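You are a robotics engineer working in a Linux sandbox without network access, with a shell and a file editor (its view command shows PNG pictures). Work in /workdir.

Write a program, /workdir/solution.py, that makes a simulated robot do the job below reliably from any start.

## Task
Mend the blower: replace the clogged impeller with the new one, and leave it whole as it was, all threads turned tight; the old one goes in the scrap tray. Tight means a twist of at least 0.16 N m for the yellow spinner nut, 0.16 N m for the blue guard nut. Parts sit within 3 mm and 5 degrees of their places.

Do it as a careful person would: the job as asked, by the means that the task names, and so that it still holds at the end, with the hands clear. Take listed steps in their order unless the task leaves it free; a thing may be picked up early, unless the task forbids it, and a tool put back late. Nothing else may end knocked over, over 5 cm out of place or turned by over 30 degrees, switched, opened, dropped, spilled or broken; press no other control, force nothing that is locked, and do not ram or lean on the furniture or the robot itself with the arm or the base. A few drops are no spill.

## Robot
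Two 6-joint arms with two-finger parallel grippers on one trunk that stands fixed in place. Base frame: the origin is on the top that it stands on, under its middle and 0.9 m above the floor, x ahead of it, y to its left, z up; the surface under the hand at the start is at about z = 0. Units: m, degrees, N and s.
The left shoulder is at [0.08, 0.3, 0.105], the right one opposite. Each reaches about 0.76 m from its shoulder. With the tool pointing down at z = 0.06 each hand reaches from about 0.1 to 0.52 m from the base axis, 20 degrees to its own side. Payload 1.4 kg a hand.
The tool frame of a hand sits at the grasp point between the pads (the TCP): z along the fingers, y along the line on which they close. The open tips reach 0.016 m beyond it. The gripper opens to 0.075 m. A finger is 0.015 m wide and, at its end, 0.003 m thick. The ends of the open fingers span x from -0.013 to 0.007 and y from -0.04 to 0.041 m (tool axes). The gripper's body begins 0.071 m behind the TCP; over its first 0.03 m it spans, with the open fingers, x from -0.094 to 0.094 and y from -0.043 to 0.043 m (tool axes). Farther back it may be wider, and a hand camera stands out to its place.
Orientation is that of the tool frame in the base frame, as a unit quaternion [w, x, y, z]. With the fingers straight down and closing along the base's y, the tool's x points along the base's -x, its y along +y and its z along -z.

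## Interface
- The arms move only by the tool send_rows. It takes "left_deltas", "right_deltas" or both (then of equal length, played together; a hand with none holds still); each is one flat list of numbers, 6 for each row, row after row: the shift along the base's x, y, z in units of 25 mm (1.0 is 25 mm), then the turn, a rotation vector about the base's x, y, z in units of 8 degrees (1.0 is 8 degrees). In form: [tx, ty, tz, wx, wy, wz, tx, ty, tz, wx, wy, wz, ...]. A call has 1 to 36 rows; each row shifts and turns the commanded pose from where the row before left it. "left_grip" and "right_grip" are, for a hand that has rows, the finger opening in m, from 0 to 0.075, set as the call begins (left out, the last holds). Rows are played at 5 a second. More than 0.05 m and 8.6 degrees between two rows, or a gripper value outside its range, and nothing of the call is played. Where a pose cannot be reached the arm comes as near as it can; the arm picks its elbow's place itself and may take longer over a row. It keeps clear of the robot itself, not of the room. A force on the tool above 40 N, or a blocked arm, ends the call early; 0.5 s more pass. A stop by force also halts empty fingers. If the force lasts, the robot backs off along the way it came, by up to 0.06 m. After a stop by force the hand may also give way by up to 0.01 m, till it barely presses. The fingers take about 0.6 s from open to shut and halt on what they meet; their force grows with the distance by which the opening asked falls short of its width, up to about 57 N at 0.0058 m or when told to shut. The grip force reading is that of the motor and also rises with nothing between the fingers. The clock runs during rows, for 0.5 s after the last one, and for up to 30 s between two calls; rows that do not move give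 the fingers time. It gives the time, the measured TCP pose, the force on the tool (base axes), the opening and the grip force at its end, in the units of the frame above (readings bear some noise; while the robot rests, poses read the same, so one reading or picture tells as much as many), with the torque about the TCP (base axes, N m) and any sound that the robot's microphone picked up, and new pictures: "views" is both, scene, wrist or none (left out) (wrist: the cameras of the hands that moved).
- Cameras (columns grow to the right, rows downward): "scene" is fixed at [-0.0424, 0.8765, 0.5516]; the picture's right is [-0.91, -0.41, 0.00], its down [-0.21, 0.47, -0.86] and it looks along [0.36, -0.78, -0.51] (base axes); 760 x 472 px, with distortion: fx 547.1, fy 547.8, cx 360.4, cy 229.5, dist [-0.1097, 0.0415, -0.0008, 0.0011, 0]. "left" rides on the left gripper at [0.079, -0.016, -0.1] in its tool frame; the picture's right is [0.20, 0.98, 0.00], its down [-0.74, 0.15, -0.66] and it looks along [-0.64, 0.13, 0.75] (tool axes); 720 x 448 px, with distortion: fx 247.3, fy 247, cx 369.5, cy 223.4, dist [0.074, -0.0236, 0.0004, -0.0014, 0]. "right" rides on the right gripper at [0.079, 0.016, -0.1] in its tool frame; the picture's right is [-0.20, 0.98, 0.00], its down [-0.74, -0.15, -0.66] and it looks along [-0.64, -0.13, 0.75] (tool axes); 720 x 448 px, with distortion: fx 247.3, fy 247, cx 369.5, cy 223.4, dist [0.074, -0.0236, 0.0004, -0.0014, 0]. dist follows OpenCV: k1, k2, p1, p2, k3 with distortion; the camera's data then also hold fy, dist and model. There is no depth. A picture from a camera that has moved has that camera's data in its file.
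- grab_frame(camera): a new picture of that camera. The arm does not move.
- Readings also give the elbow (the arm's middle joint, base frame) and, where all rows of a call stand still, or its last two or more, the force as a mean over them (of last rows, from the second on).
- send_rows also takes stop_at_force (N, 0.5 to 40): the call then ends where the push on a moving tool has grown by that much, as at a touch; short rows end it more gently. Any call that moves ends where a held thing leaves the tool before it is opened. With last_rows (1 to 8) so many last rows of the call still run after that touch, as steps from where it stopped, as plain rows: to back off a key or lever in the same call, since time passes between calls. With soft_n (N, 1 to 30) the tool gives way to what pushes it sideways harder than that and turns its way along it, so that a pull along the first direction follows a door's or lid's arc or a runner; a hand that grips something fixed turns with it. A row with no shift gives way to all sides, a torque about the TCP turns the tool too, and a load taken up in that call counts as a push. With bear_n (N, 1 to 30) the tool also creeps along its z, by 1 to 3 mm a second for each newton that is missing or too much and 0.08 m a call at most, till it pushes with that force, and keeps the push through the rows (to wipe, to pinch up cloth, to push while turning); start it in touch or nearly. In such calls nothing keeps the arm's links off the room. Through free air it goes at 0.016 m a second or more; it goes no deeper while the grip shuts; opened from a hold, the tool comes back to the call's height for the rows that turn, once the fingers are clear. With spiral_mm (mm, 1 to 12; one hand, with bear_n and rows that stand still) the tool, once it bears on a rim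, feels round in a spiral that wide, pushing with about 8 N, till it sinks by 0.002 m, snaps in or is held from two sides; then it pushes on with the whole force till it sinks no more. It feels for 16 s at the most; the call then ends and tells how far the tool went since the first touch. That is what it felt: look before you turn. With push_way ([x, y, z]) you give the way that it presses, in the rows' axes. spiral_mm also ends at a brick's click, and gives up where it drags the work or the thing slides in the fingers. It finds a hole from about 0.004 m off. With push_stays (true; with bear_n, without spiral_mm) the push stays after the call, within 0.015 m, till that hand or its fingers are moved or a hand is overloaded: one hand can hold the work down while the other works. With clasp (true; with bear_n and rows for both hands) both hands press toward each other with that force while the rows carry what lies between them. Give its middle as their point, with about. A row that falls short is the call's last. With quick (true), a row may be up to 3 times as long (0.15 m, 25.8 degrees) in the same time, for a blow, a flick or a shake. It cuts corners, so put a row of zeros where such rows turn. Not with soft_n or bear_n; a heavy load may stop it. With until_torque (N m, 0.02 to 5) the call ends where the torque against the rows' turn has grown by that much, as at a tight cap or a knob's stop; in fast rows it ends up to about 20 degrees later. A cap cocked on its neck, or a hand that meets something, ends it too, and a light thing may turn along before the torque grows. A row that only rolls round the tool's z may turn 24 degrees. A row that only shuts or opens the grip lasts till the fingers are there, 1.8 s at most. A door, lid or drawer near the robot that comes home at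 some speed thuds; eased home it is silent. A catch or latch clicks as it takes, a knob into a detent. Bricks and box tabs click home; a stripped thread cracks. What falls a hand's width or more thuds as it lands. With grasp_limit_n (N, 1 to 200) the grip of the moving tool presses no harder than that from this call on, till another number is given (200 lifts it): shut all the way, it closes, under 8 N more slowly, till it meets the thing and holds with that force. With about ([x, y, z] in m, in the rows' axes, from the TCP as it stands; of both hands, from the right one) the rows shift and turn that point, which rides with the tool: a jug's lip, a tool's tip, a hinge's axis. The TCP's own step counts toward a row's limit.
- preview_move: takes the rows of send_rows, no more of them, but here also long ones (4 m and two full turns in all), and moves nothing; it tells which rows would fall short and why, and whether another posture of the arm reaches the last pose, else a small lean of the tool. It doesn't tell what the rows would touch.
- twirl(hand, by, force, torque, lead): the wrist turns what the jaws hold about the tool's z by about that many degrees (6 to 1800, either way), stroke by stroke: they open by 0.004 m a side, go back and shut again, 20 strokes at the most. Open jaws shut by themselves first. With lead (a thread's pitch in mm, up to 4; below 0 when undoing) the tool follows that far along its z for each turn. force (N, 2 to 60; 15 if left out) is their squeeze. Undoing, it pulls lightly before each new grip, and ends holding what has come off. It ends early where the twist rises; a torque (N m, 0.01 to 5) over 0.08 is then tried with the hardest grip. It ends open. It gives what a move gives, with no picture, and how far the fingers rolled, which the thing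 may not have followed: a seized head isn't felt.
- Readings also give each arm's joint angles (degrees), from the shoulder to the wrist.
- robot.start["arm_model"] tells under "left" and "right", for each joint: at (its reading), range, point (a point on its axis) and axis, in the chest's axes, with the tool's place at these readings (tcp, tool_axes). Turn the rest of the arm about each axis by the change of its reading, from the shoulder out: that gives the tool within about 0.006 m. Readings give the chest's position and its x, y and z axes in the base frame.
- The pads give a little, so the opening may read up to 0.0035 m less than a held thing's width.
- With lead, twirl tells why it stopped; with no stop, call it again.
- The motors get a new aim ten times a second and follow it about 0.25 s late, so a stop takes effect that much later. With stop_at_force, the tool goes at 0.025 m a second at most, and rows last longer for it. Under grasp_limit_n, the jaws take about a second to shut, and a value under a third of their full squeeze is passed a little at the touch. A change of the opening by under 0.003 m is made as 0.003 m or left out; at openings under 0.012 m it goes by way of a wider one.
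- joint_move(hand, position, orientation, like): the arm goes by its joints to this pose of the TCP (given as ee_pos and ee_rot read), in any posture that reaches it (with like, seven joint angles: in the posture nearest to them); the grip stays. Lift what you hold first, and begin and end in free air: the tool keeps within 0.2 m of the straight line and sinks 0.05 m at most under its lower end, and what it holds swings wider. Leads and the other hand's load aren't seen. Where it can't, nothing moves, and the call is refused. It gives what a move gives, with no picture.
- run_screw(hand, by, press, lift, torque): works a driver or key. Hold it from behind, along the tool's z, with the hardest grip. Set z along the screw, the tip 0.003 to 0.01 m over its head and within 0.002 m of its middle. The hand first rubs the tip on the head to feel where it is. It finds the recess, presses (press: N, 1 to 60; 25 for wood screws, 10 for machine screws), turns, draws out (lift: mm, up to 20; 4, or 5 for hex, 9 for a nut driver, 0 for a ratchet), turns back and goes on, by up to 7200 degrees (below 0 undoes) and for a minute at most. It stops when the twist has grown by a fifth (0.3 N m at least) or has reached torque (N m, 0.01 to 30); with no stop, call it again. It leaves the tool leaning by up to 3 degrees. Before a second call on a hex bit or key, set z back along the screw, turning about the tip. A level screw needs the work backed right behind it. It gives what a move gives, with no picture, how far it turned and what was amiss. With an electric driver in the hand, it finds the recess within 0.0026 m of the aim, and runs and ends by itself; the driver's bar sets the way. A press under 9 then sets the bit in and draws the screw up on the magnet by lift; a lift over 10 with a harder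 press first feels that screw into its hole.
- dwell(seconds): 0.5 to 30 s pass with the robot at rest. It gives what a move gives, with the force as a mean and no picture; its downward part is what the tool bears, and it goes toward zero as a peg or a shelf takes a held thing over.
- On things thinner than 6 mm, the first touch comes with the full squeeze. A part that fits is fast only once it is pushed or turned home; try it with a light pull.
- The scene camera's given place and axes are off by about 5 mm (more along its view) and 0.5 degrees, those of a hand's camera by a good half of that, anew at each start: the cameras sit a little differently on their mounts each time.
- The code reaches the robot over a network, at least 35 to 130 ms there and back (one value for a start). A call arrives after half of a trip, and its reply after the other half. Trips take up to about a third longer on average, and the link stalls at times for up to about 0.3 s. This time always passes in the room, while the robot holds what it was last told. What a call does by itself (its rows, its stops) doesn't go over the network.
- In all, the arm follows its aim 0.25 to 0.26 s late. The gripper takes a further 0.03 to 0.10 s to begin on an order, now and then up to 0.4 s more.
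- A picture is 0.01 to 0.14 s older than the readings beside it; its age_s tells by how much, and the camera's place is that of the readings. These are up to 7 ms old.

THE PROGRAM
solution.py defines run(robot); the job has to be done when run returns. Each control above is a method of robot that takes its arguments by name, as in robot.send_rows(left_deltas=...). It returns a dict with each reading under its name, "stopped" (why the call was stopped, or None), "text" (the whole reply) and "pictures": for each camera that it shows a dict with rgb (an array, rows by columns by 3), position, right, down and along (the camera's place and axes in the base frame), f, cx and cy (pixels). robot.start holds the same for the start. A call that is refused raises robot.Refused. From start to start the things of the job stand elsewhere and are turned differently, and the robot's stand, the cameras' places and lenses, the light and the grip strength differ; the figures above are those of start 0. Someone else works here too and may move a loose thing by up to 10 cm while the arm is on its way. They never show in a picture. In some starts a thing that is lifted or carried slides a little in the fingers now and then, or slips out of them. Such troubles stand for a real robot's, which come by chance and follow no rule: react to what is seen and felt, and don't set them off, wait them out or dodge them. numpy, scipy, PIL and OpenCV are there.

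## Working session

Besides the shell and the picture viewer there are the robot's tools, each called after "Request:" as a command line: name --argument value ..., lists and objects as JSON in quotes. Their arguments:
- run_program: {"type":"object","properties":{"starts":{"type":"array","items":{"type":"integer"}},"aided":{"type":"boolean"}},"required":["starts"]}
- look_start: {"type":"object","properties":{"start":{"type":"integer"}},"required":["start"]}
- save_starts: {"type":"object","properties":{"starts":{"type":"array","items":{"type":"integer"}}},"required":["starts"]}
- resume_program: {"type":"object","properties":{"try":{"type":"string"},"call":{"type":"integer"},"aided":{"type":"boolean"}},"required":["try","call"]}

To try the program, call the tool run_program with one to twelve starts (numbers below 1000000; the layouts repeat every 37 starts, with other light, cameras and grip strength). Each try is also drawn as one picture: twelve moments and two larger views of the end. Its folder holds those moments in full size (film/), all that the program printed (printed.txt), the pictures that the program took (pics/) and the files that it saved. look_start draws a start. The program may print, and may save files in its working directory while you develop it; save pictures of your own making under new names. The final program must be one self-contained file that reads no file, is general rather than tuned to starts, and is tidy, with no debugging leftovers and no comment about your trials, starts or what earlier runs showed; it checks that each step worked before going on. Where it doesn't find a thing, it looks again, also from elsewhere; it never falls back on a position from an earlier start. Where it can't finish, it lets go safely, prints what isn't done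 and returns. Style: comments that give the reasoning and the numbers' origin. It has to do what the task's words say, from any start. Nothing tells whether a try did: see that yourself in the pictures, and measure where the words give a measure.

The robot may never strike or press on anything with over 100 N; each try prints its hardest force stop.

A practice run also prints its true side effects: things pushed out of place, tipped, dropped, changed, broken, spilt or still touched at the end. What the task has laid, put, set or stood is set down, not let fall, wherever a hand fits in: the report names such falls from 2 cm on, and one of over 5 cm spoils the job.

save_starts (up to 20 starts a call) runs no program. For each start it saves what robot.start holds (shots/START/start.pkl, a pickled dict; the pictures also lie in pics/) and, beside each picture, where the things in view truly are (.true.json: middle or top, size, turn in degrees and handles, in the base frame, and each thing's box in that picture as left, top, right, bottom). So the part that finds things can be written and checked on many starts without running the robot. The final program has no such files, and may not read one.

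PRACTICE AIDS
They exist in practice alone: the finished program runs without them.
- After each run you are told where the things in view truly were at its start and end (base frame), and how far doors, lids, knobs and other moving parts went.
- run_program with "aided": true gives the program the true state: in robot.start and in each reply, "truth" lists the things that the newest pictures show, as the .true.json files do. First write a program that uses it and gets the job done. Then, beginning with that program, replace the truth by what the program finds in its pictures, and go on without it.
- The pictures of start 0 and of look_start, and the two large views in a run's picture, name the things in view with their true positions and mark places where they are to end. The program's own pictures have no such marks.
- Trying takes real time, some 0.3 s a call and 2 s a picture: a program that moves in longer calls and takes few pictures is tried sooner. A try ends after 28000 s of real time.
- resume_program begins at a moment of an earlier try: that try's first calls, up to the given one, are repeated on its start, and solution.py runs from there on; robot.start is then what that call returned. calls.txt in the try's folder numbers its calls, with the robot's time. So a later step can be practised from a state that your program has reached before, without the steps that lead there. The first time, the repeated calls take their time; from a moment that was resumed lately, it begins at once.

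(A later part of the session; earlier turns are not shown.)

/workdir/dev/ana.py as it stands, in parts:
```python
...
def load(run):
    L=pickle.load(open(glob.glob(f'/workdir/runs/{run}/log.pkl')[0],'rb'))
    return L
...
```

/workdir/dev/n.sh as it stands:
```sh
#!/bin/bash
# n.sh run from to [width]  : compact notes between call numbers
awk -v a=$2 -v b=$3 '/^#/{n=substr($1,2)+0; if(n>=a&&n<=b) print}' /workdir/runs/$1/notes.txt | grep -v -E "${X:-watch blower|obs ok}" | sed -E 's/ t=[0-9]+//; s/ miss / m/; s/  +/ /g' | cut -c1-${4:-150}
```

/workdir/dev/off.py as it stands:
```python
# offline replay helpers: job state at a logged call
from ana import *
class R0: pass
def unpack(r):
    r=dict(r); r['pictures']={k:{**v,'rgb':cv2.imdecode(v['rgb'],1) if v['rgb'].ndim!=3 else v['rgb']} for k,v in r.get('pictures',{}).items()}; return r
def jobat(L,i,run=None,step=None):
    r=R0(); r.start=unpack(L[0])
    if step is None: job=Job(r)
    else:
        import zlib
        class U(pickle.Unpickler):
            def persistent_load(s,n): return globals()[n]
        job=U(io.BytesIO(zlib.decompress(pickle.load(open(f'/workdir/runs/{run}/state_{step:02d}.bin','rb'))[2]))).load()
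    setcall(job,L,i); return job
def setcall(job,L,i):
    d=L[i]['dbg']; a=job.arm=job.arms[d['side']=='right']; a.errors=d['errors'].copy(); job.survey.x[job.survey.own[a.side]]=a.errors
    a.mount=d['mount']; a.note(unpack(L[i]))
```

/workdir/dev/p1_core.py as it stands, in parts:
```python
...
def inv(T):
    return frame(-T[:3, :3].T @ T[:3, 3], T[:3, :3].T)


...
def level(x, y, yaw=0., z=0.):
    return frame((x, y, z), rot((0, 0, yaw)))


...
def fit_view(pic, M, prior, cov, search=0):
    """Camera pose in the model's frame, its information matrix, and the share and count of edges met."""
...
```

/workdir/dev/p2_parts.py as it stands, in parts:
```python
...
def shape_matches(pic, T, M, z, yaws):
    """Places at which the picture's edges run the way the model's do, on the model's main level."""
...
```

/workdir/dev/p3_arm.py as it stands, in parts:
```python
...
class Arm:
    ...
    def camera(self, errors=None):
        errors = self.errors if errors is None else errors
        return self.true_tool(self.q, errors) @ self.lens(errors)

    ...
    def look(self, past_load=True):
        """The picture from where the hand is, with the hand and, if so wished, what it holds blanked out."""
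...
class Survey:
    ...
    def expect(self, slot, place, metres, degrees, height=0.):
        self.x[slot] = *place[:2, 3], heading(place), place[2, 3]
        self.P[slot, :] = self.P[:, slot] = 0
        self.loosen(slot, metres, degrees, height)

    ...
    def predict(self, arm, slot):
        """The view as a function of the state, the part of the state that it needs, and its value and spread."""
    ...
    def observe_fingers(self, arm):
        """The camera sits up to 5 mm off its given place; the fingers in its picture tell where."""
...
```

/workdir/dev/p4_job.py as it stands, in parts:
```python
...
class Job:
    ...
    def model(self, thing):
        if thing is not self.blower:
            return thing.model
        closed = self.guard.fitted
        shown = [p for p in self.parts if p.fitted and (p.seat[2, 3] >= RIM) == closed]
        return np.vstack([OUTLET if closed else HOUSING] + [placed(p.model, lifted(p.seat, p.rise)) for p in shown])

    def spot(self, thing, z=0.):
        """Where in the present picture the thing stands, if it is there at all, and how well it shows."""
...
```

```bash
cd /workdir/runs; X='watch blower|obs ok|settle|travel|observe' ../dev/n.sh 010_start34 98 160 150 | sed -E 's/<start_thread//; s/<screw_on//; s/ l2[0-9] / /; s/Mz.*//' ; grep -E 'obs ok' 010_start34/notes.txt | awk 'NR%4==0{print $1,$(NF-3),$(NF-2),$(NF-1)}' | tr '\n' ' '
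```

```text
#98 pick r [366.6 -236.6 11.7] y52 m[0.4 -0.3 -0.5 0.0 0.2 -0.2] F [-0.3 0.3 0.2] 
#99 lift r [365.6 -237.6 35.5] y52 m[-0.6 -1.2 -1.7 0.1 0.3 -0.1] F [-1.6 0.1 -0.8] 
#99 held share 0.65 n 20 chi 1 [-0.3 0.3 0.2 0.1 1.0 -0.1] to seat [177.3 18.4 -97.0 0.4 1.3 142.0] tilt 1.0 est-truth [2.7 0.0 -0.5] yaw 52/-37 tilt 
#104 held share 0.53 n 16 chi 5 [-5.9 0.0 5.3 -0.1 11.5 -0.0] to seat [1.3 -2.4 31.4 -9.4 -4.0 157.1] tilt 7.3 est-truth [1.3 0.0 -0.1] yaw 67/-21 til
#108 held share 0.55 n 17 chi 0 [-0.9 0.2 0.7 0.0 0.6 -0.0] to seat [1.5 -0.9 11.1 0.1 -0.1 157.8] tilt 0.1 est-truth [0.9 0.1 0.6] yaw 67/-21 tilt 1
#111 held share 0.17 n 5 chi 1 [-4.0 0.1 -1.2 -0.0 1.5 -0.0] to seat [0.4 -1.0 10.5 0.2 -0.1 157.8] tilt 0.2 est-truth [0.6 0.0 -0.0] yaw 67/-21 tilt 
#116 held share 0.47 n 14 chi 0 [-1.0 0.1 0.7 -0.0 0.6 -0.0] to seat [0.0 -1.9 10.1 0.2 0.7 157.4] tilt 0.5 est-truth [1.4 -0.9 0.6] yaw 67/-22 tilt 1
#121 held share 0.48 n 14 chi 0 [-1.4 0.1 1.1 -0.0 2.4 -0.0] to seat [-0.5 -1.6 9.5 0.4 0.1 157.7] tilt 0.3 est-truth [0.7 -0.7 1.0] yaw 67/-21 tilt 1
#122 line_up r [186.1 -255.0 142.2] y67 m[-0.1 -0.3 0.2 0.0 0.3 -0.1] F [0.0 0.0 -0.4] 
#123 lower r [185.7 -254.9 140.9] y67 m[-0.5 -0.2 0.4 0.2 -0.0 -0.1] F [0.7 0.8 3.9] 
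#124 lower r [185.5 -254.4 139.9] y67 m[-0.9 0.2 0.9 0.4 -0.0 -0.0] F [-0.4 0.5 6.2] 
#125 lower r [186.0 -254.1 139.1] y67 m[-0.8 0.6 1.5 0.5 -0.1 -0.1] F [-0.8 -0.9 11.2] 
#126 start_thread r [185.9 -255.5 139.3] y67 m[-0.9 -0.7 1.8 0.6 -0.2 -0.0] F [-1.0 -1.1 12.9] 
#126 held share 0.63 n 19 chi 0 [-0.3 0.2 -0.2 0.0 0.3 -0.0] to seat [0.0 -1.5 7.3 -0.4 -1.5 158.0] tilt 1.1 est-truth [0.7 -0.1 -0.2] yaw 67/-21 tilt
#127 stroke r [187.0 -253.7 140.9] y25 m[1.5 -0.0 2.2 -0.1 -0.2 0.3] F [0.7 -1.1 1.8] 
#128 stroke r [187.7 -253.9 140.4] y-34 m[2.4 -0.4 1.9 -0.1 -0.8 0.5] F [-0.4 0.5 2.6] 
#129 is_free r [184.3 -254.2 143.1] y-35 m[-1.1 -0.8 0.8 -0.4 -0.2 0.1] F [-0.5 -0.8 -1.4] 
#130 is_free r [184.3 -253.8 145.1] y-35 m[-1.0 -0.4 0.8 -0.4 -0.2 0.1] F [-0.5 -1.7 -1.8] 
#131 is_free r [184.2 -253.6 146.8] y-35 m[-1.2 -0.2 0.5 -0.4 -0.1 0.1] F [0.0 -2.4 -0.8] 
#132 is_free r [185.5 -253.8 149.2] y-35 m[0.1 -0.4 0.8 -0.4 -0.3 -0.1] F [-0.2 0.2 -1.1] 
#132 is_free True rise 6.22 [5.6 8.8]
#137 held share 0.50 n 15 chi 5 [-5.4 0.1 5.4 -0.1 11.1 -0.1] to seat [0.1 0.6 32.3 -9.6 -4.6 159.0] tilt 7.5 est-truth [1.8 0.7 0.8] yaw 69/-17 tilt 
#141 held share 0.40 n 12 chi 4 [-4.6 -0.2 4.0 -0.2 11.5 0.2] to seat [0.2 -0.9 11.4 0.2 0.2 158.6] tilt 0.2 est-truth [0.6 0.2 0.9] yaw 68/-17 tilt 0
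#143 held share 0.43 n 13 chi 4 [-4.7 -0.1 4.2 -0.1 11.4 0.2] to seat [-0.1 -1.2 10.7 0.2 0.3 158.6] tilt 0.3 est-truth [1.3 -0.2 1.2] yaw 68/-17 tilt
#145 held share 0.34 n 10 chi 4 [-4.8 -0.1 4.2 -0.1 11.3 0.1] to seat [-0.2 -1.3 10.8 0.3 0.3 158.6] tilt 0.3 est-truth [1.3 -0.2 1.3] yaw 68/-17 tilt
#149 held share 0.17 n 5 chi 2 [-6.0 0.2 1.9 -0.1 0.8 0.0] to seat [0.1 -1.4 10.8 0.1 -0.0 159.0] tilt 0.1 est-truth [0.1 1.2 1.3] yaw 69/-17 tilt 1
#150 line_up r [186.3 -254.5 141.6] y68 m[0.2 -0.8 -0.2 -0.2 0.1 0.1] F [2.2 -1.4 -0.5] 
#151 lower r [186.5 -255.1 140.3] y69 m[0.4 -1.3 0.0 -0.3 0.0 0.2] F [0.3 -0.5 1.3] 
#152 lower r [186.8 -254.6 139.8] y68 m[0.8 -1.5 1.1 -0.4 -0.1 0.2] F [1.0 -1.7 5.7] 
#153 lower r [186.6 -254.5 138.6] y68 m[1.0 -1.8 1.4 -0.6 -0.5 -0.0] F [1.5 -2.6 13.8] 
#154 lower r [186.6 -254.6 138.2] y68 m[1.2 -2.3 2.5 -0.6 -0.7 -0.3] F [0.3 -2.4 22.6] 
#155 start_thread r [186.5 -256.0 138.2] y68 m[1.1 -3.6 2.4 -0.6 -0.6 -0.4] F [-0.3 -2.3 22.2] 
#155 held share 0.53 n 16 chi 0 [-0.9 0.2 1.4 0.0 0.6 -0.0] to seat [0.5 -2.6 6.1 -0.7 0.0 158.5] tilt 0.5 est-truth [1.4 1.4 -0.4] yaw 68/-15 tilt 0
#156 stroke r [186.5 -254.8 139.9] y27 m[0.7 -1.4 3.0 -0.3 -0.5 0.2] F [0.4 -1.0 5.2] 
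#157 stroke r [187.1 -254.9 139.1] y-33 m[1.5 -1.9 2.4 -0.4 -0.4 0.8] F [-1.6 1.0 7.2] 
#158 is_free r [186.7 -254.8 140.7] y-34 m[1.1 -1.8 -0.4 -0.5 -0.1 0.1] F [0.2 -0.5 -9.9] 
#159 is_free r [186.4 -254.7 140.1] y-34 m[0.8 -1.6 1.1 -0.5 -0.1 0.1] F [1.4 -0.3 -1.3] 
#159 is_free False rise 6.22 [-0.8 1.6]
#160 stroke<regrip r [185.2 -255.4 139.8] y68 m[-0.7 -2.4 0.6 -0.1 0.1 -0.0] F [-1.1 0.4 -1.3] 
#10 [187.6 -154.0 -90.3 #18 [188.8 -155.1 -90.4 #28 [188.7 -155.0 -90.2 #36 [189.1 -155.3 -90.2 #44 [189.1 -155.3 -90.2 #53 [189.2 -155.6 -90.3 #65 [188.5 -157.1 -90.5 #95 [366.2 -236.3 51.9 #116 [187.4 -156.1 -90.6 #141 [187.2 -155.9 -90.4 #155 [186.9 -155.0 -90.5 #170 [186.8 -156.3 -90.3 #184 [184.9 -156.2 -91.2 #200 [183.2 -156.2 -92.2 #216 [180.2 -157.0 -93.3 #231 [179.3 -157.7 -94.0 
```

```bash
cd /workdir/dev; cat > t.py <<'E'
from off import *
L=load('010_start23')
for i in (5,6):
    j=jobat(L,i); a=j.arm; print(a.errors[9:]*1000, j.spot(j.blower)[1])
    j=jobat(L,i); a=j.arm; j.survey.observe_fingers(a); print(a.errors[9:]*1000, j.spot(j.blower)[1])
    p=a.look(); M=j.model(j.blower); C=a.camera()
    for x,y,yaw,sc in shape_matches(p,C,M,0,np.arange(0,361,30)):
        s=j.survey; s.expect(s.LOOSE,level(x,y,yaw),.01,8,.003); *_,T,S=s.predict(a,s.LOOSE)
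        T,_,sh,met=fit_view(p,M,T,S,30); print(np.round([x,y,yaw,sc],3),sh,met,(C@inv(T))[:3,3])
E
python3 t.py; grep -E 'spot|fingers' ../runs/010_start23/notes.txt | head -8 | cut -c1-100
```

```text
[0. 0. 0. 0. 0. 0.] 276
[  4.77   1.79   0.66 -69.36  21.78  21.12] 289
[ 0.39 -0.1  30.    0.3 ] 0.6833333333333333 205 [ 0.39 -0.1   0.02]
[  0.38  -0.08 150.     0.23] 0.21428571428571427 75 [ 0.38 -0.11  0.01]
[  0.41  -0.1  120.     0.23] 0.21003134796238246 67 [ 0.41 -0.1   0.  ]
[  4.77   1.79   0.66 -69.36  21.78  21.12] 292
[  5.03   1.88   0.69 -80.65 -19.53  34.09] 292
[ 0.39 -0.1  30.    0.3 ] 0.6810631229235881 205 [ 0.39 -0.1   0.02]
[  0.38  -0.08 150.     0.23] 0.20285714285714285 71 [ 0.38 -0.11  0.01]
[ 0.41 -0.1   0.    0.23] 0.20923076923076922 68 [ 0.38 -0.11 -0.01]
#1 t=2      fingers True share 0.80 n 75 chi 0 [2.7 -0.8 -7.3 0.0 -0.0 0.0] err [0.0 0.0 0.0 0.0 0.0
#2 t=3      fingers False share 0.69 n 65 chi 0 [4.9 1.9 0.1 -0.1 0.1 0.0] err [0.0 0.0 0.0 0.0 0.0 
#3 t=8      fingers True share 0.80 n 75 chi 0 [0.1 -0.5 -0.1 -0.1 -0.0 -0.1] err [0.0 0.0 0.0 0.0 0
#3 t=8      spot blower None 0.00 
#5 t=22      fingers True share 0.84 n 79 chi 0 [5.0 1.9 0.7 -0.1 0.0 0.0] err [0.0 0.0 0.0 0.0 0.0 
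#5 t=22      spot blower [391.0 -103.7 -102.6] 289.00 est-truth [13.0 23.3 -85.0] yaw -103/-101 tilt
#6 t=25      spot blower [391.1 -103.7 -102.6] 290.00 est-truth [13.1 23.3 -85.0] yaw -103/-101 tilt
#7 t=34      spot blower None 0.00 
```

```bash
cd /workdir/dev; wc -l *.py; cat p1_core.py
```

```text
    31 ana.py
    76 base.py
     9 crop.py
    99 dbg.py
    79 e5.py
    17 ev1.py
    59 fake.py
    65 fit.py
    37 h1.py
    27 kin.py
    23 lay.py
    11 lm.py
     8 mont.py
    17 off.py
    13 ortho.py
   222 p1_core.py
   152 p2_parts.py
   301 p3_arm.py
   623 p4_job.py
     9 t.py
    11 t2.py
    13 t3.py
    10 t4.py
    10 t5.py
    16 t6.py
    16 tab.py
    26 vis.py
  1980 total
import numpy as np
import cv2
from scipy.spatial.distance import cdist
from scipy.spatial.transform import Rotation


# ---------------------------------------------------------------- frames (4 x 4; metres, degrees)

def rot(v):
    return cv2.Rodrigues(np.radians(np.array(v, float)))[0]


def rotvec(R):
    return np.degrees(Rotation.from_matrix(R).as_rotvec())


def frame(p=(0, 0, 0), R=np.eye(3)):
    T = np.eye(4)
    T[:3, :3], T[:3, 3] = R, p
    return T


def inv(T):
    return frame(-T[:3, :3].T @ T[:3, 3], T[:3, :3].T)


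def apply(T, P):
    return np.asarray(P) @ T[:3, :3].T + T[:3, 3]


def nudge(T, d):
    """T shifted by d[:3] and turned about its own origin by d[3:]."""
    return frame(T[:3, 3] + d[:3], rot(d[3:]) @ T[:3, :3])


def gap(T, T0):
    """The nudge that takes T0 to T."""
    return np.r_[T[:3, 3] - T0[:3, 3], rotvec(T[:3, :3] @ T0[:3, :3].T)]


def level(x, y, yaw=0., z=0.):
    return frame((x, y, z), rot((0, 0, yaw)))


def lifted(T, dz):
    return frame((0, 0, dz)) @ T


def heading(T):
    return np.degrees(np.arctan2(-T[0, 1], T[1, 1]))


def wrap(a, period=360.):
    return (a + period / 2) % period - period / 2


def downward(p, yaw, lean=0.):
    """Fingers down at p. A lean about the closing line keeps the pads upright and adds reach."""
    return frame(p, rot((0, 0, yaw)) @ rot((0, -lean, 0)) @ np.diag([-1., 1, -1]))


def norm(v):
    return float(np.linalg.norm(v))


# ---------------------------------------------------------------- pictures

class Picture:
    def __init__(self, data):
        self.rgb = data['rgb']
        axes = Rotation.from_matrix(np.array([data['right'], data['down'], data['along']]).T)
        self.T = frame(data['position'], axes.as_matrix())
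        self.f = np.array([data['f'], data.get('fy', data['f'])])
        self.c = np.array([data['cx'], data['cy']])
        self.dist = np.array(data.get('dist', np.zeros(5)), float)
        self.smooth = cv2.GaussianBlur(self.rgb.astype(np.float32), (0, 0), .8)
        self.clear = np.ones(self.rgb.shape[:2], np.uint8)      # 0 where the own hand hides the view

    def project(self, P, T):
        """Pixels of points P for a camera at T; far outside the picture where they can't be seen."""
        X = (np.asarray(P) - T[:3, 3]) @ T[:3, :3]
        z = np.maximum(X[..., 2], 1e-3)
        x, y = X[..., 0] / z, X[..., 1] / z
        r2 = np.minimum(x * x + y * y, 3.6 if self.dist[0] > 0 else 1.3)   # the lens model folds back beyond
        k1, k2, p1, p2, k3 = self.dist
        k = 1 + r2 * (k1 + r2 * (k2 + r2 * k3))
        return np.stack([x * k + 2 * p1 * x * y + p2 * (r2 + 2 * x * x),
                         y * k + p1 * (r2 + 2 * y * y) + 2 * p2 * x * y], -1) * self.f + self.c

    def rays(self, uv, T):
        K = np.array([[self.f[0], 0, self.c[0]], [0, self.f[1], self.c[1]], [0, 0, 1]])
        n = cv2.undistortPointsIter(np.array(uv, float).reshape(-1, 1, 2), K, self.dist, None, None, (3, 40, 1e-9))
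        d = np.c_[n.reshape(-1, 2), np.ones(len(n))] @ T[:3, :3].T
        return d / np.linalg.norm(d, axis=1)[:, None]

    def on_plane(self, uv, T, z):
        d = self.rays(uv, T)
        return T[:3, 3] + d * ((z - T[2, 3]) / np.minimum(d[:, 2], -1e-3))[:, None]

    def hide(self, P, T, margin=3):
        """Marks as hidden what lies behind the convex body with the corners P."""
        hull = cv2.convexHull(np.clip(self.project(P, T), -3000, 3000).astype(np.int32))
        cv2.fillConvexPoly(self.clear, hull, 0)
        cv2.polylines(self.clear, [hull], True, 0, 2 * margin + 1)

    def shows(self, uv):
        h, w = self.clear.shape
        inside = (uv > 3).all(-1) & (uv < [w - 4, h - 4]).all(-1)
        i = np.clip(uv, 0, [w - 1, h - 1]).astype(int)
        return inside & (self.clear[i[..., 1], i[..., 0]] > 0)


# ---------------------------------------------------------------- edge models and their fit
# A model is a table of points on edges: place (3), outward normal (3), direction (3), the height of
# the wall under the edge, and whether the part is known to be the brighter side (1) or not (0).

def path(P, wall=0., bright=0, out=None):
    """The middles of the legs of a line of points; outward is to its right unless given."""
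    P = np.array(P, float)
    along = np.diff(P, axis=0)
    along /= np.linalg.norm(along, axis=1)[:, None]
    out = np.cross(along, (0, 0, 1)) if out is None else np.broadcast_to(out, along.shape)
    return np.c_[(P[1:] + P[:-1]) / 2, out, along, np.full(len(along), wall), np.full(len(along), bright)]


def edge(a, b, n, **kind):
    return path(np.linspace(a, b, n + 1), **kind)


def circle(r, z, n):
    a = np.linspace(0, 2 * np.pi, n + 1)
    return np.c_[r * np.cos(a), r * np.sin(a), np.full(n + 1, z)]


def ring(r, z, n, out=1, **kind):
    return path(circle(r / np.cos(np.pi / n), z, n)[::out], **kind)


def placed(M, T):
    return np.c_[apply(T, M[:, :3]), M[:, 3:6] @ T[:3, :3].T, M[:, 6:9] @ T[:3, :3].T, M[:, 9:]]


def outline(pic, M, T):
    """Pixels and outward picture normals of a model, and which points make a clean step in the picture."""
    P = M[:, :3]
    u = pic.project(P, T)
    t = pic.project(P + M[:, 6:9] * 1e-4, T) - u
    n = np.c_[t[:, 1], -t[:, 0]] / (np.linalg.norm(t, axis=1)[:, None] + 1e-12)
    n *= np.sign(((pic.project(P + M[:, 3:6] * 1e-4, T) - u) * n).sum(1))[:, None]
    wall = ((pic.project(P - M[:, 9:10] * [0, 0, 1], T) - u) * n).sum(1)
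    return u, n, pic.shows(u) & (wall < 1)       # where the wall shows, it has the colour of the top


def find_edges(pic, M, T, reach):
    """For each model point the likeliest step within `reach` pixels along its normal."""
    u, n, ok = outline(pic, M, T)
    s = np.arange(-reach - 4, reach + 4.01, .5)
    side = np.linspace(-2.5, 2.5, 5)[:, None, None, None] * np.c_[-n[:, 1], n[:, 0]][:, None]
    X = (u[:, None] + s[:, None] * n[:, None] + side).astype(np.float32)
    S = np.array([cv2.remap(pic.smooth, x[..., 0], x[..., 1], cv2.INTER_LINEAR, borderMode=cv2.BORDER_REPLICATE) for x in X])
    profile = S.mean(0)
    step, s = profile[:, 6:-8] - profile[:, 8:-6], s[7:-7]
    # A true edge runs smoothly along itself; the speckles of the counter do not.
    rough = S.mean(3).std(0)
    rough = sum(rough[:, k:k + len(s)] for k in range(5, 10)) / 5
    g = np.where(M[:, 10:] != 0, step.mean(2) * M[:, 10:], np.linalg.norm(step, axis=2) / 1.7)
    q = g / (1 + rough)
    peak = (g[:, 1:-1] >= g[:, :-2]) & (g[:, 1:-1] > g[:, 2:])
    score = np.where(peak, np.tanh(q[:, 1:-1] / 8) * np.exp(-.5 * (s[1:-1] / reach) ** 2), 0)
    i, j = np.arange(len(M)), score.argmax(1) + 1
    a, b, c = g[i, j - 1], g[i, j], g[i, j + 1]
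    offset = s[j] + .25 * (a - c) / np.minimum(a - 2 * b + c, -1e-6)
    found = ok & (score.max(1) > 0) & (q[i, j] > 1)
    return u + offset[:, None] * n, n, ok, found, np.tanh(q[i, j] / 4)


def support(pic, M, T):
    _, _, _, found, weight = find_edges(pic, M, T, 2)
    return weight[found].sum()


def coarse_turn(pic, M, T, reach):
    """The camera T turned so that the model, slid as a whole by up to `reach` pixels, meets most edges."""
    u, n, ok = outline(pic, M, T)
    if ok.sum() < 10:
        return T
    light = cv2.GaussianBlur(np.sqrt(pic.smooth.mean(2) + 10) * 2, (0, 0), 1.3)
    gx, gy = [cv2.copyMakeBorder(cv2.Sobel(light, -1, *d) * pic.clear, *[reach] * 4, 0) for d in ((1, 0), (0, 1))]
    votes, size = 0, 2 * reach + 1
    for (x, y), (a, b), bright in zip(np.round(u[ok]).astype(int), n[ok], M[ok, 10]):
        g = np.clip(-gx[y:y + size, x:x + size] * a - gy[y:y + size, x:x + size] * b, -6, 6)
        votes = votes + (g * bright if bright else .5 * np.abs(g))
    shift = np.array(np.unravel_index(votes.argmax(), votes.shape)[::-1]) - reach
    seen, expected = pic.rays([u[ok].mean(0) + shift, u[ok].mean(0)], T)
    return nudge(T, np.r_[0, 0, 0, np.degrees(np.cross(seen, expected))])


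def fit_view(pic, M, prior, cov, search=0):
    """Camera pose in the model's frame, its information matrix, and the share and count of edges met."""
    T = coarse_turn(pic, M, prior, search) if search else prior
    weight, h = np.linalg.inv(cov), np.diag([1e-5] * 3 + [1e-2] * 3)
    for reach in (12, 8, 5, 3, 2, 2) if search > 25 else (6, 4, 3, 2, 2):
        e, n, visible, ok, w = find_edges(pic, M, T, reach)
        if ok.sum() < 8:
            return prior, np.zeros((6, 6)), 0., 0
        for _ in range(3):
            r, *moved = [((pic.project(M[ok, :3], nudge(T, d)) - e[ok]) * n[ok]).sum(1) for d in [np.zeros(6), *h]]
            J = (np.array(moved) - r).T / np.diag(h)
            W = 2 * w[ok] / (1 + (3 * r / reach) ** 2) ** 2       # a good edge counts as 0.7 px
            H = J.T @ (J * W[:, None])
            T = nudge(T, -np.linalg.solve(H + weight, J.T @ (W * r) + weight @ gap(T, prior)))
    met = int((np.abs(r) < .8).sum())
    return T, H, met / visible.sum(), met


def spread(metres, degrees):
    return np.diag(np.r_[np.broadcast_to(metres, 3), np.broadcast_to(degrees, 3)] ** 2)


def jacobian(f, x, steps):
    T = f(x)
    return T, np.array([gap(f(x + d), T) / d.sum() for d in np.diag(steps)]).T
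```

```bash
cd /workdir/dev; cat p2_parts.py
```

```text
# ---------------------------------------------------------------- the parts (measured in pictures of them)
# Each part's frame stands in the middle of its underside; the blower's has x along the two studs.

STUD = .098                         # from the shaft to each guard stud
RIM, STUD_TOP = .116, .128          # heights of the housing's rim and of the studs' tips
FLOOR, SHAFT_TOP = .049, .092       # heights of the impeller's seat and of the shaft's tip
HUB = .036                          # height of an impeller's hub
PITCH = .001                        # of all three threads, which are right-handed


def guard_model():
    parts = [ring(.087, .004, 120, wall=.004), ring(.060, .004, 96, -1, wall=.004, bright=1),
             ring(.036, .004, 32, -1, wall=.003, bright=1), ring(.039, .004, 32, wall=.003, bright=1),
             ring(.012, .024, 24, wall=.02)]
    for a, b in ((.017, .033), (.042, .057)):
        spoke = np.vstack([edge((a, -.0018, .004), (b, -.0018, .004), 4, wall=.003, bright=1),
                           edge((b, .0018, .004), (a, .0018, .004), 4, wall=.003, bright=1)])
        parts += [placed(spoke, level(0, 0, 45 * k)) for k in range(8)]
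    ear = [(.088, -.012, .004), (.110, -.012, .004), (.110, .012, .004), (.088, .012, .004)]
    ear = np.vstack([edge(p, q, 6, wall=.004) for p, q in zip(ear, ear[1:])])
    return np.vstack(parts + [ear, placed(ear, level(0, 0, 180))])


def housing_model():
    """A scroll of 20 straight pieces, the outlet's top plate and the two posts with their studs."""
    a, r = np.radians(np.linspace(100, 360, 21)), np.linspace(.0668, .086, 21)
    parts = []
    for inset, way in ((0, 1), (.0031, -1)):
        corners = np.c_[(r - inset) * np.cos(a), (r - inset) * np.sin(a), np.full(21, RIM)][::way]
        parts += [edge(p, q, 4, wall=.06, bright=way < 0) for p, q in zip(corners, corners[1:])]
    outlet = [(.086, 0, RIM), (.086, .0996, RIM), (-.0122, .0996, RIM), (-.0122, .068, RIM)]
    parts += [edge(p, q, n, wall=.06) for p, q, n in zip(outlet, outlet[1:], (20, 20, 6))]
    post = np.vstack([ring(.008, RIM - .0003, 14, wall=.06), ring(.0022, STUD_TOP, 6, wall=.012)])
    return np.vstack(parts + [placed(post, level(x, 0)) for x in (-STUD, STUD)])


GUARD, HOUSING = guard_model(), housing_model()
OUTLET = HOUSING[(HOUSING[:, 1] > .03) & (np.hypot(HOUSING[:, 0], HOUSING[:, 1]) > .094)]   # shows beside the guard
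NUT = np.vstack([ring(.0128, .016, 32, wall=.016), ring(.0128, 0, 32, wall=-.016), ring(.0031, .016, 12, -1, bright=1)])
IMPELLER = np.vstack([ring(.0518, .0518, 72, wall=.002), ring(.0428, .0518, 60, -1, wall=.002, bright=1)])
TRAY = np.vstack([placed(edge((.08, -.08, .03), (.08, .08, .03), 16), level(0, 0, 90 * k)) for k in range(4)])

# Corners of the right hand's open fingers in the tool frame: tip, knee and shoulder of the outer edge
# that faces the camera, then front tip, back tip and root of the pad.
FINGERS = np.array([[[8.4, -37.5, 14.2], [9.2, -41.8, -14.5], [10.1, -54.1, -46.8],
                     [6.9, -37.5, 17.8], [-7.4, -37.5, 17.4], [-47.3, -37.5, -35.4]],
                    [[9.8, 38.8, 14.0], [10.6, 43.9, -16.7], [11.4, 59.6, -56.0],
                     [7.1, 37.5, 13.8], [-8.1, 37.5, 10.9], [-41.5, 37.5, -53.3]]]) / 1000
WIDE = .075


def fingers(side, width):
    closed = (WIDE - width) / 2 * np.array([[[0, 1, 0]], [[0, -1, 0]]])
    return (FINGERS + closed) * [1, 1 if side == 'right' else -1, 1]


def finger_model(side, width):
    parts = []
    for tip, knee, shoulder, front, back, root in fingers(side, width):
        out = np.array([0, np.sign(tip[1]), 0])
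        parts += [edge(tip, knee, 10, out=out), edge(knee, shoulder, 16, out=out)[1:-2],
                  edge(front, back, 3, out=-out), edge(back, root, 24, out=-out)[:-3]]
    return np.vstack(parts)


def hide_hand(pic, side, width, lens):
    for tip, knee, shoulder, front, back, root in fingers(side, width):
        inner = [[v[0], front[1], v[2]] for v in (knee, shoulder)]
        pic.hide([tip, front, back, knee, inner[0], (back + root) / 2], lens)
        pic.hide([knee, shoulder, shoulder - [0, 0, .03], *inner, (back + root) / 2, root], lens)
    pic.clear[int(pic.project(np.array([.011, 0, -.06]), lens)[1]):] = 0       # the gripper's body


# ---------------------------------------------------------------- finding things in a picture

CELL = .003
GRID = np.stack(np.meshgrid(np.arange(-.18, .78, CELL), np.arange(-.9, .9, CELL)), -1)     # all within reach


def cell(p):
    return tuple(np.clip(np.round((p[:2] - GRID[0, 0]) / CELL), 0, np.array(GRID.shape[1::-1]) - 1).astype(int).tolist())


def from_above(pic, T, image, z):
    """`image` laid out on GRID at the height z, and which cells are in sight and not too aslant."""
    u = pic.project(np.dstack([GRID, np.full(GRID.shape[:2], z)]), T).astype(np.float32)
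    steep = np.linalg.norm(GRID - T[:2, 3], axis=2) < 2 * (T[2, 3] - z)
    return cv2.remap(image, u[..., 0], u[..., 1], cv2.INTER_LINEAR), pic.shows(u) & steep


def best_cells(scores, yaws, count):
    """(x, y, yaw, score) of the highest peaks that lie apart."""
    best, found = np.max(scores, 0), []
    for _ in range(count):
        i, j = np.unravel_index(best.argmax(), best.shape)
        found.append((*GRID[i, j], yaws[np.argmax([s[i, j] for s in scores])], best[i, j]))
        cv2.circle(best, (int(j), int(i)), 7, -1e6, -1)
    return found


def shape_matches(pic, T, M, z, yaws):
    """Places at which the picture's edges run the way the model's do, on the model's main level."""
    height = np.median(M[:, 2])
    M = M[np.abs(M[:, 2] - height) < .006]
    view, seen = from_above(pic, T, np.sqrt(cv2.GaussianBlur(pic.smooth, (0, 0), 1) + 10), z + height)
    gx, gy = cv2.Sobel(view, -1, 1, 0), cv2.Sobel(view, -1, 0, 1)
    a, b, power = [cv2.GaussianBlur(v.sum(2), (0, 0), .8) for v in (gx * gx - gy * gy, 2 * gx * gy, gx * gx + gy * gy)]
    weight = (seen / (power + 3)).astype(np.float32)        # 3: about what the counter's speckles give
    half, scores = int(np.abs(M[:, :2]).max() * 1.5 / CELL), []
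    for yaw in yaws:
        m = placed(M, level(0, 0, yaw))
        kernels = np.zeros((2, 2 * half + 1, 2 * half + 1), np.float32)
        j, i = (np.round(m[:, :2] / CELL).astype(int) + half).T
        np.add.at(kernels, (0, i, j), m[:, 3] ** 2 - m[:, 4] ** 2)
        np.add.at(kernels, (1, i, j), 2 * m[:, 3] * m[:, 4])
        scores.append((cv2.filter2D(a * weight, -1, kernels[0]) + cv2.filter2D(b * weight, -1, kernels[1])) / len(m))
    return [c for c in best_cells(scores, yaws, 3) if c[3] > .1]


def tint(pic, colour):
    """How much of the colour each pixel has, from 0 to 1, after taking out the light's cast."""
    grey = np.median(pic.smooth[::4, ::4] / (pic.smooth[::4, ::4].mean(2, keepdims=True) + 1), (0, 1))
    r, g, b = np.moveaxis(pic.smooth / np.clip(grey, .85, 1.15).astype(np.float32), 2, 0)
    excess = {'blue': b - r, 'brown': r - b, 'yellow': g - b - np.abs(r - g), 'red': r - g - np.abs(g - b)}[colour]
    return np.clip((excess / (np.maximum(r, b) + 20) - .12) / .2, 0, 1)


def colour_matches(pic, T, colour, z, half, square):
    """Places at which a disc or square is filled with the colour and a band round it is not.

    What is out of sight counts neither way, so a thing that is partly hidden is still placed rightly.
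    """
    view, seen = from_above(pic, T, tint(pic, colour), z)
    x, y = np.meshgrid(*[np.arange(-1 - int(1.7 * half / CELL), 2 + int(1.7 * half / CELL)) * CELL] * 2)
    yaws, scores = np.arange(0, 90, 10) if square else [0], []
    for yaw in np.radians(yaws):
        along, across = x * np.cos(yaw) + y * np.sin(yaw), y * np.cos(yaw) - x * np.sin(yaw)
        size = np.maximum(np.abs(along), np.abs(across)) if square else np.hypot(x, y)
        inside, band = np.float32(size < half), np.float32((size >= half) & (size < half + .02))
        scores.append((cv2.filter2D((2 * view - 1) * seen, -1, inside) - cv2.filter2D(view * seen, -1, band)) / inside.sum())
    return [c for c in best_cells(scores, yaws, 3) if c[3] > .15]


def bare_counter(pic, T):
    """Cells seen to be bare, and cells seen at all. The counter is evenly speckled; things are smooth or edged."""
    light = np.log(pic.rgb.astype(np.float32).mean(2) + 15)
    grain = np.abs(cv2.GaussianBlur(light, (0, 0), .9) - cv2.GaussianBlur(light, (0, 0), 2.2))
    grain = cv2.medianBlur(np.clip(grain * 4000, 0, 255).astype(np.uint8), 11)
    view, seen = from_above(pic, T, np.float32((grain > 30) & (grain < 200)), 0.)
    return seen & (cv2.GaussianBlur(view, (0, 0), 1.5) > .7), seen
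```

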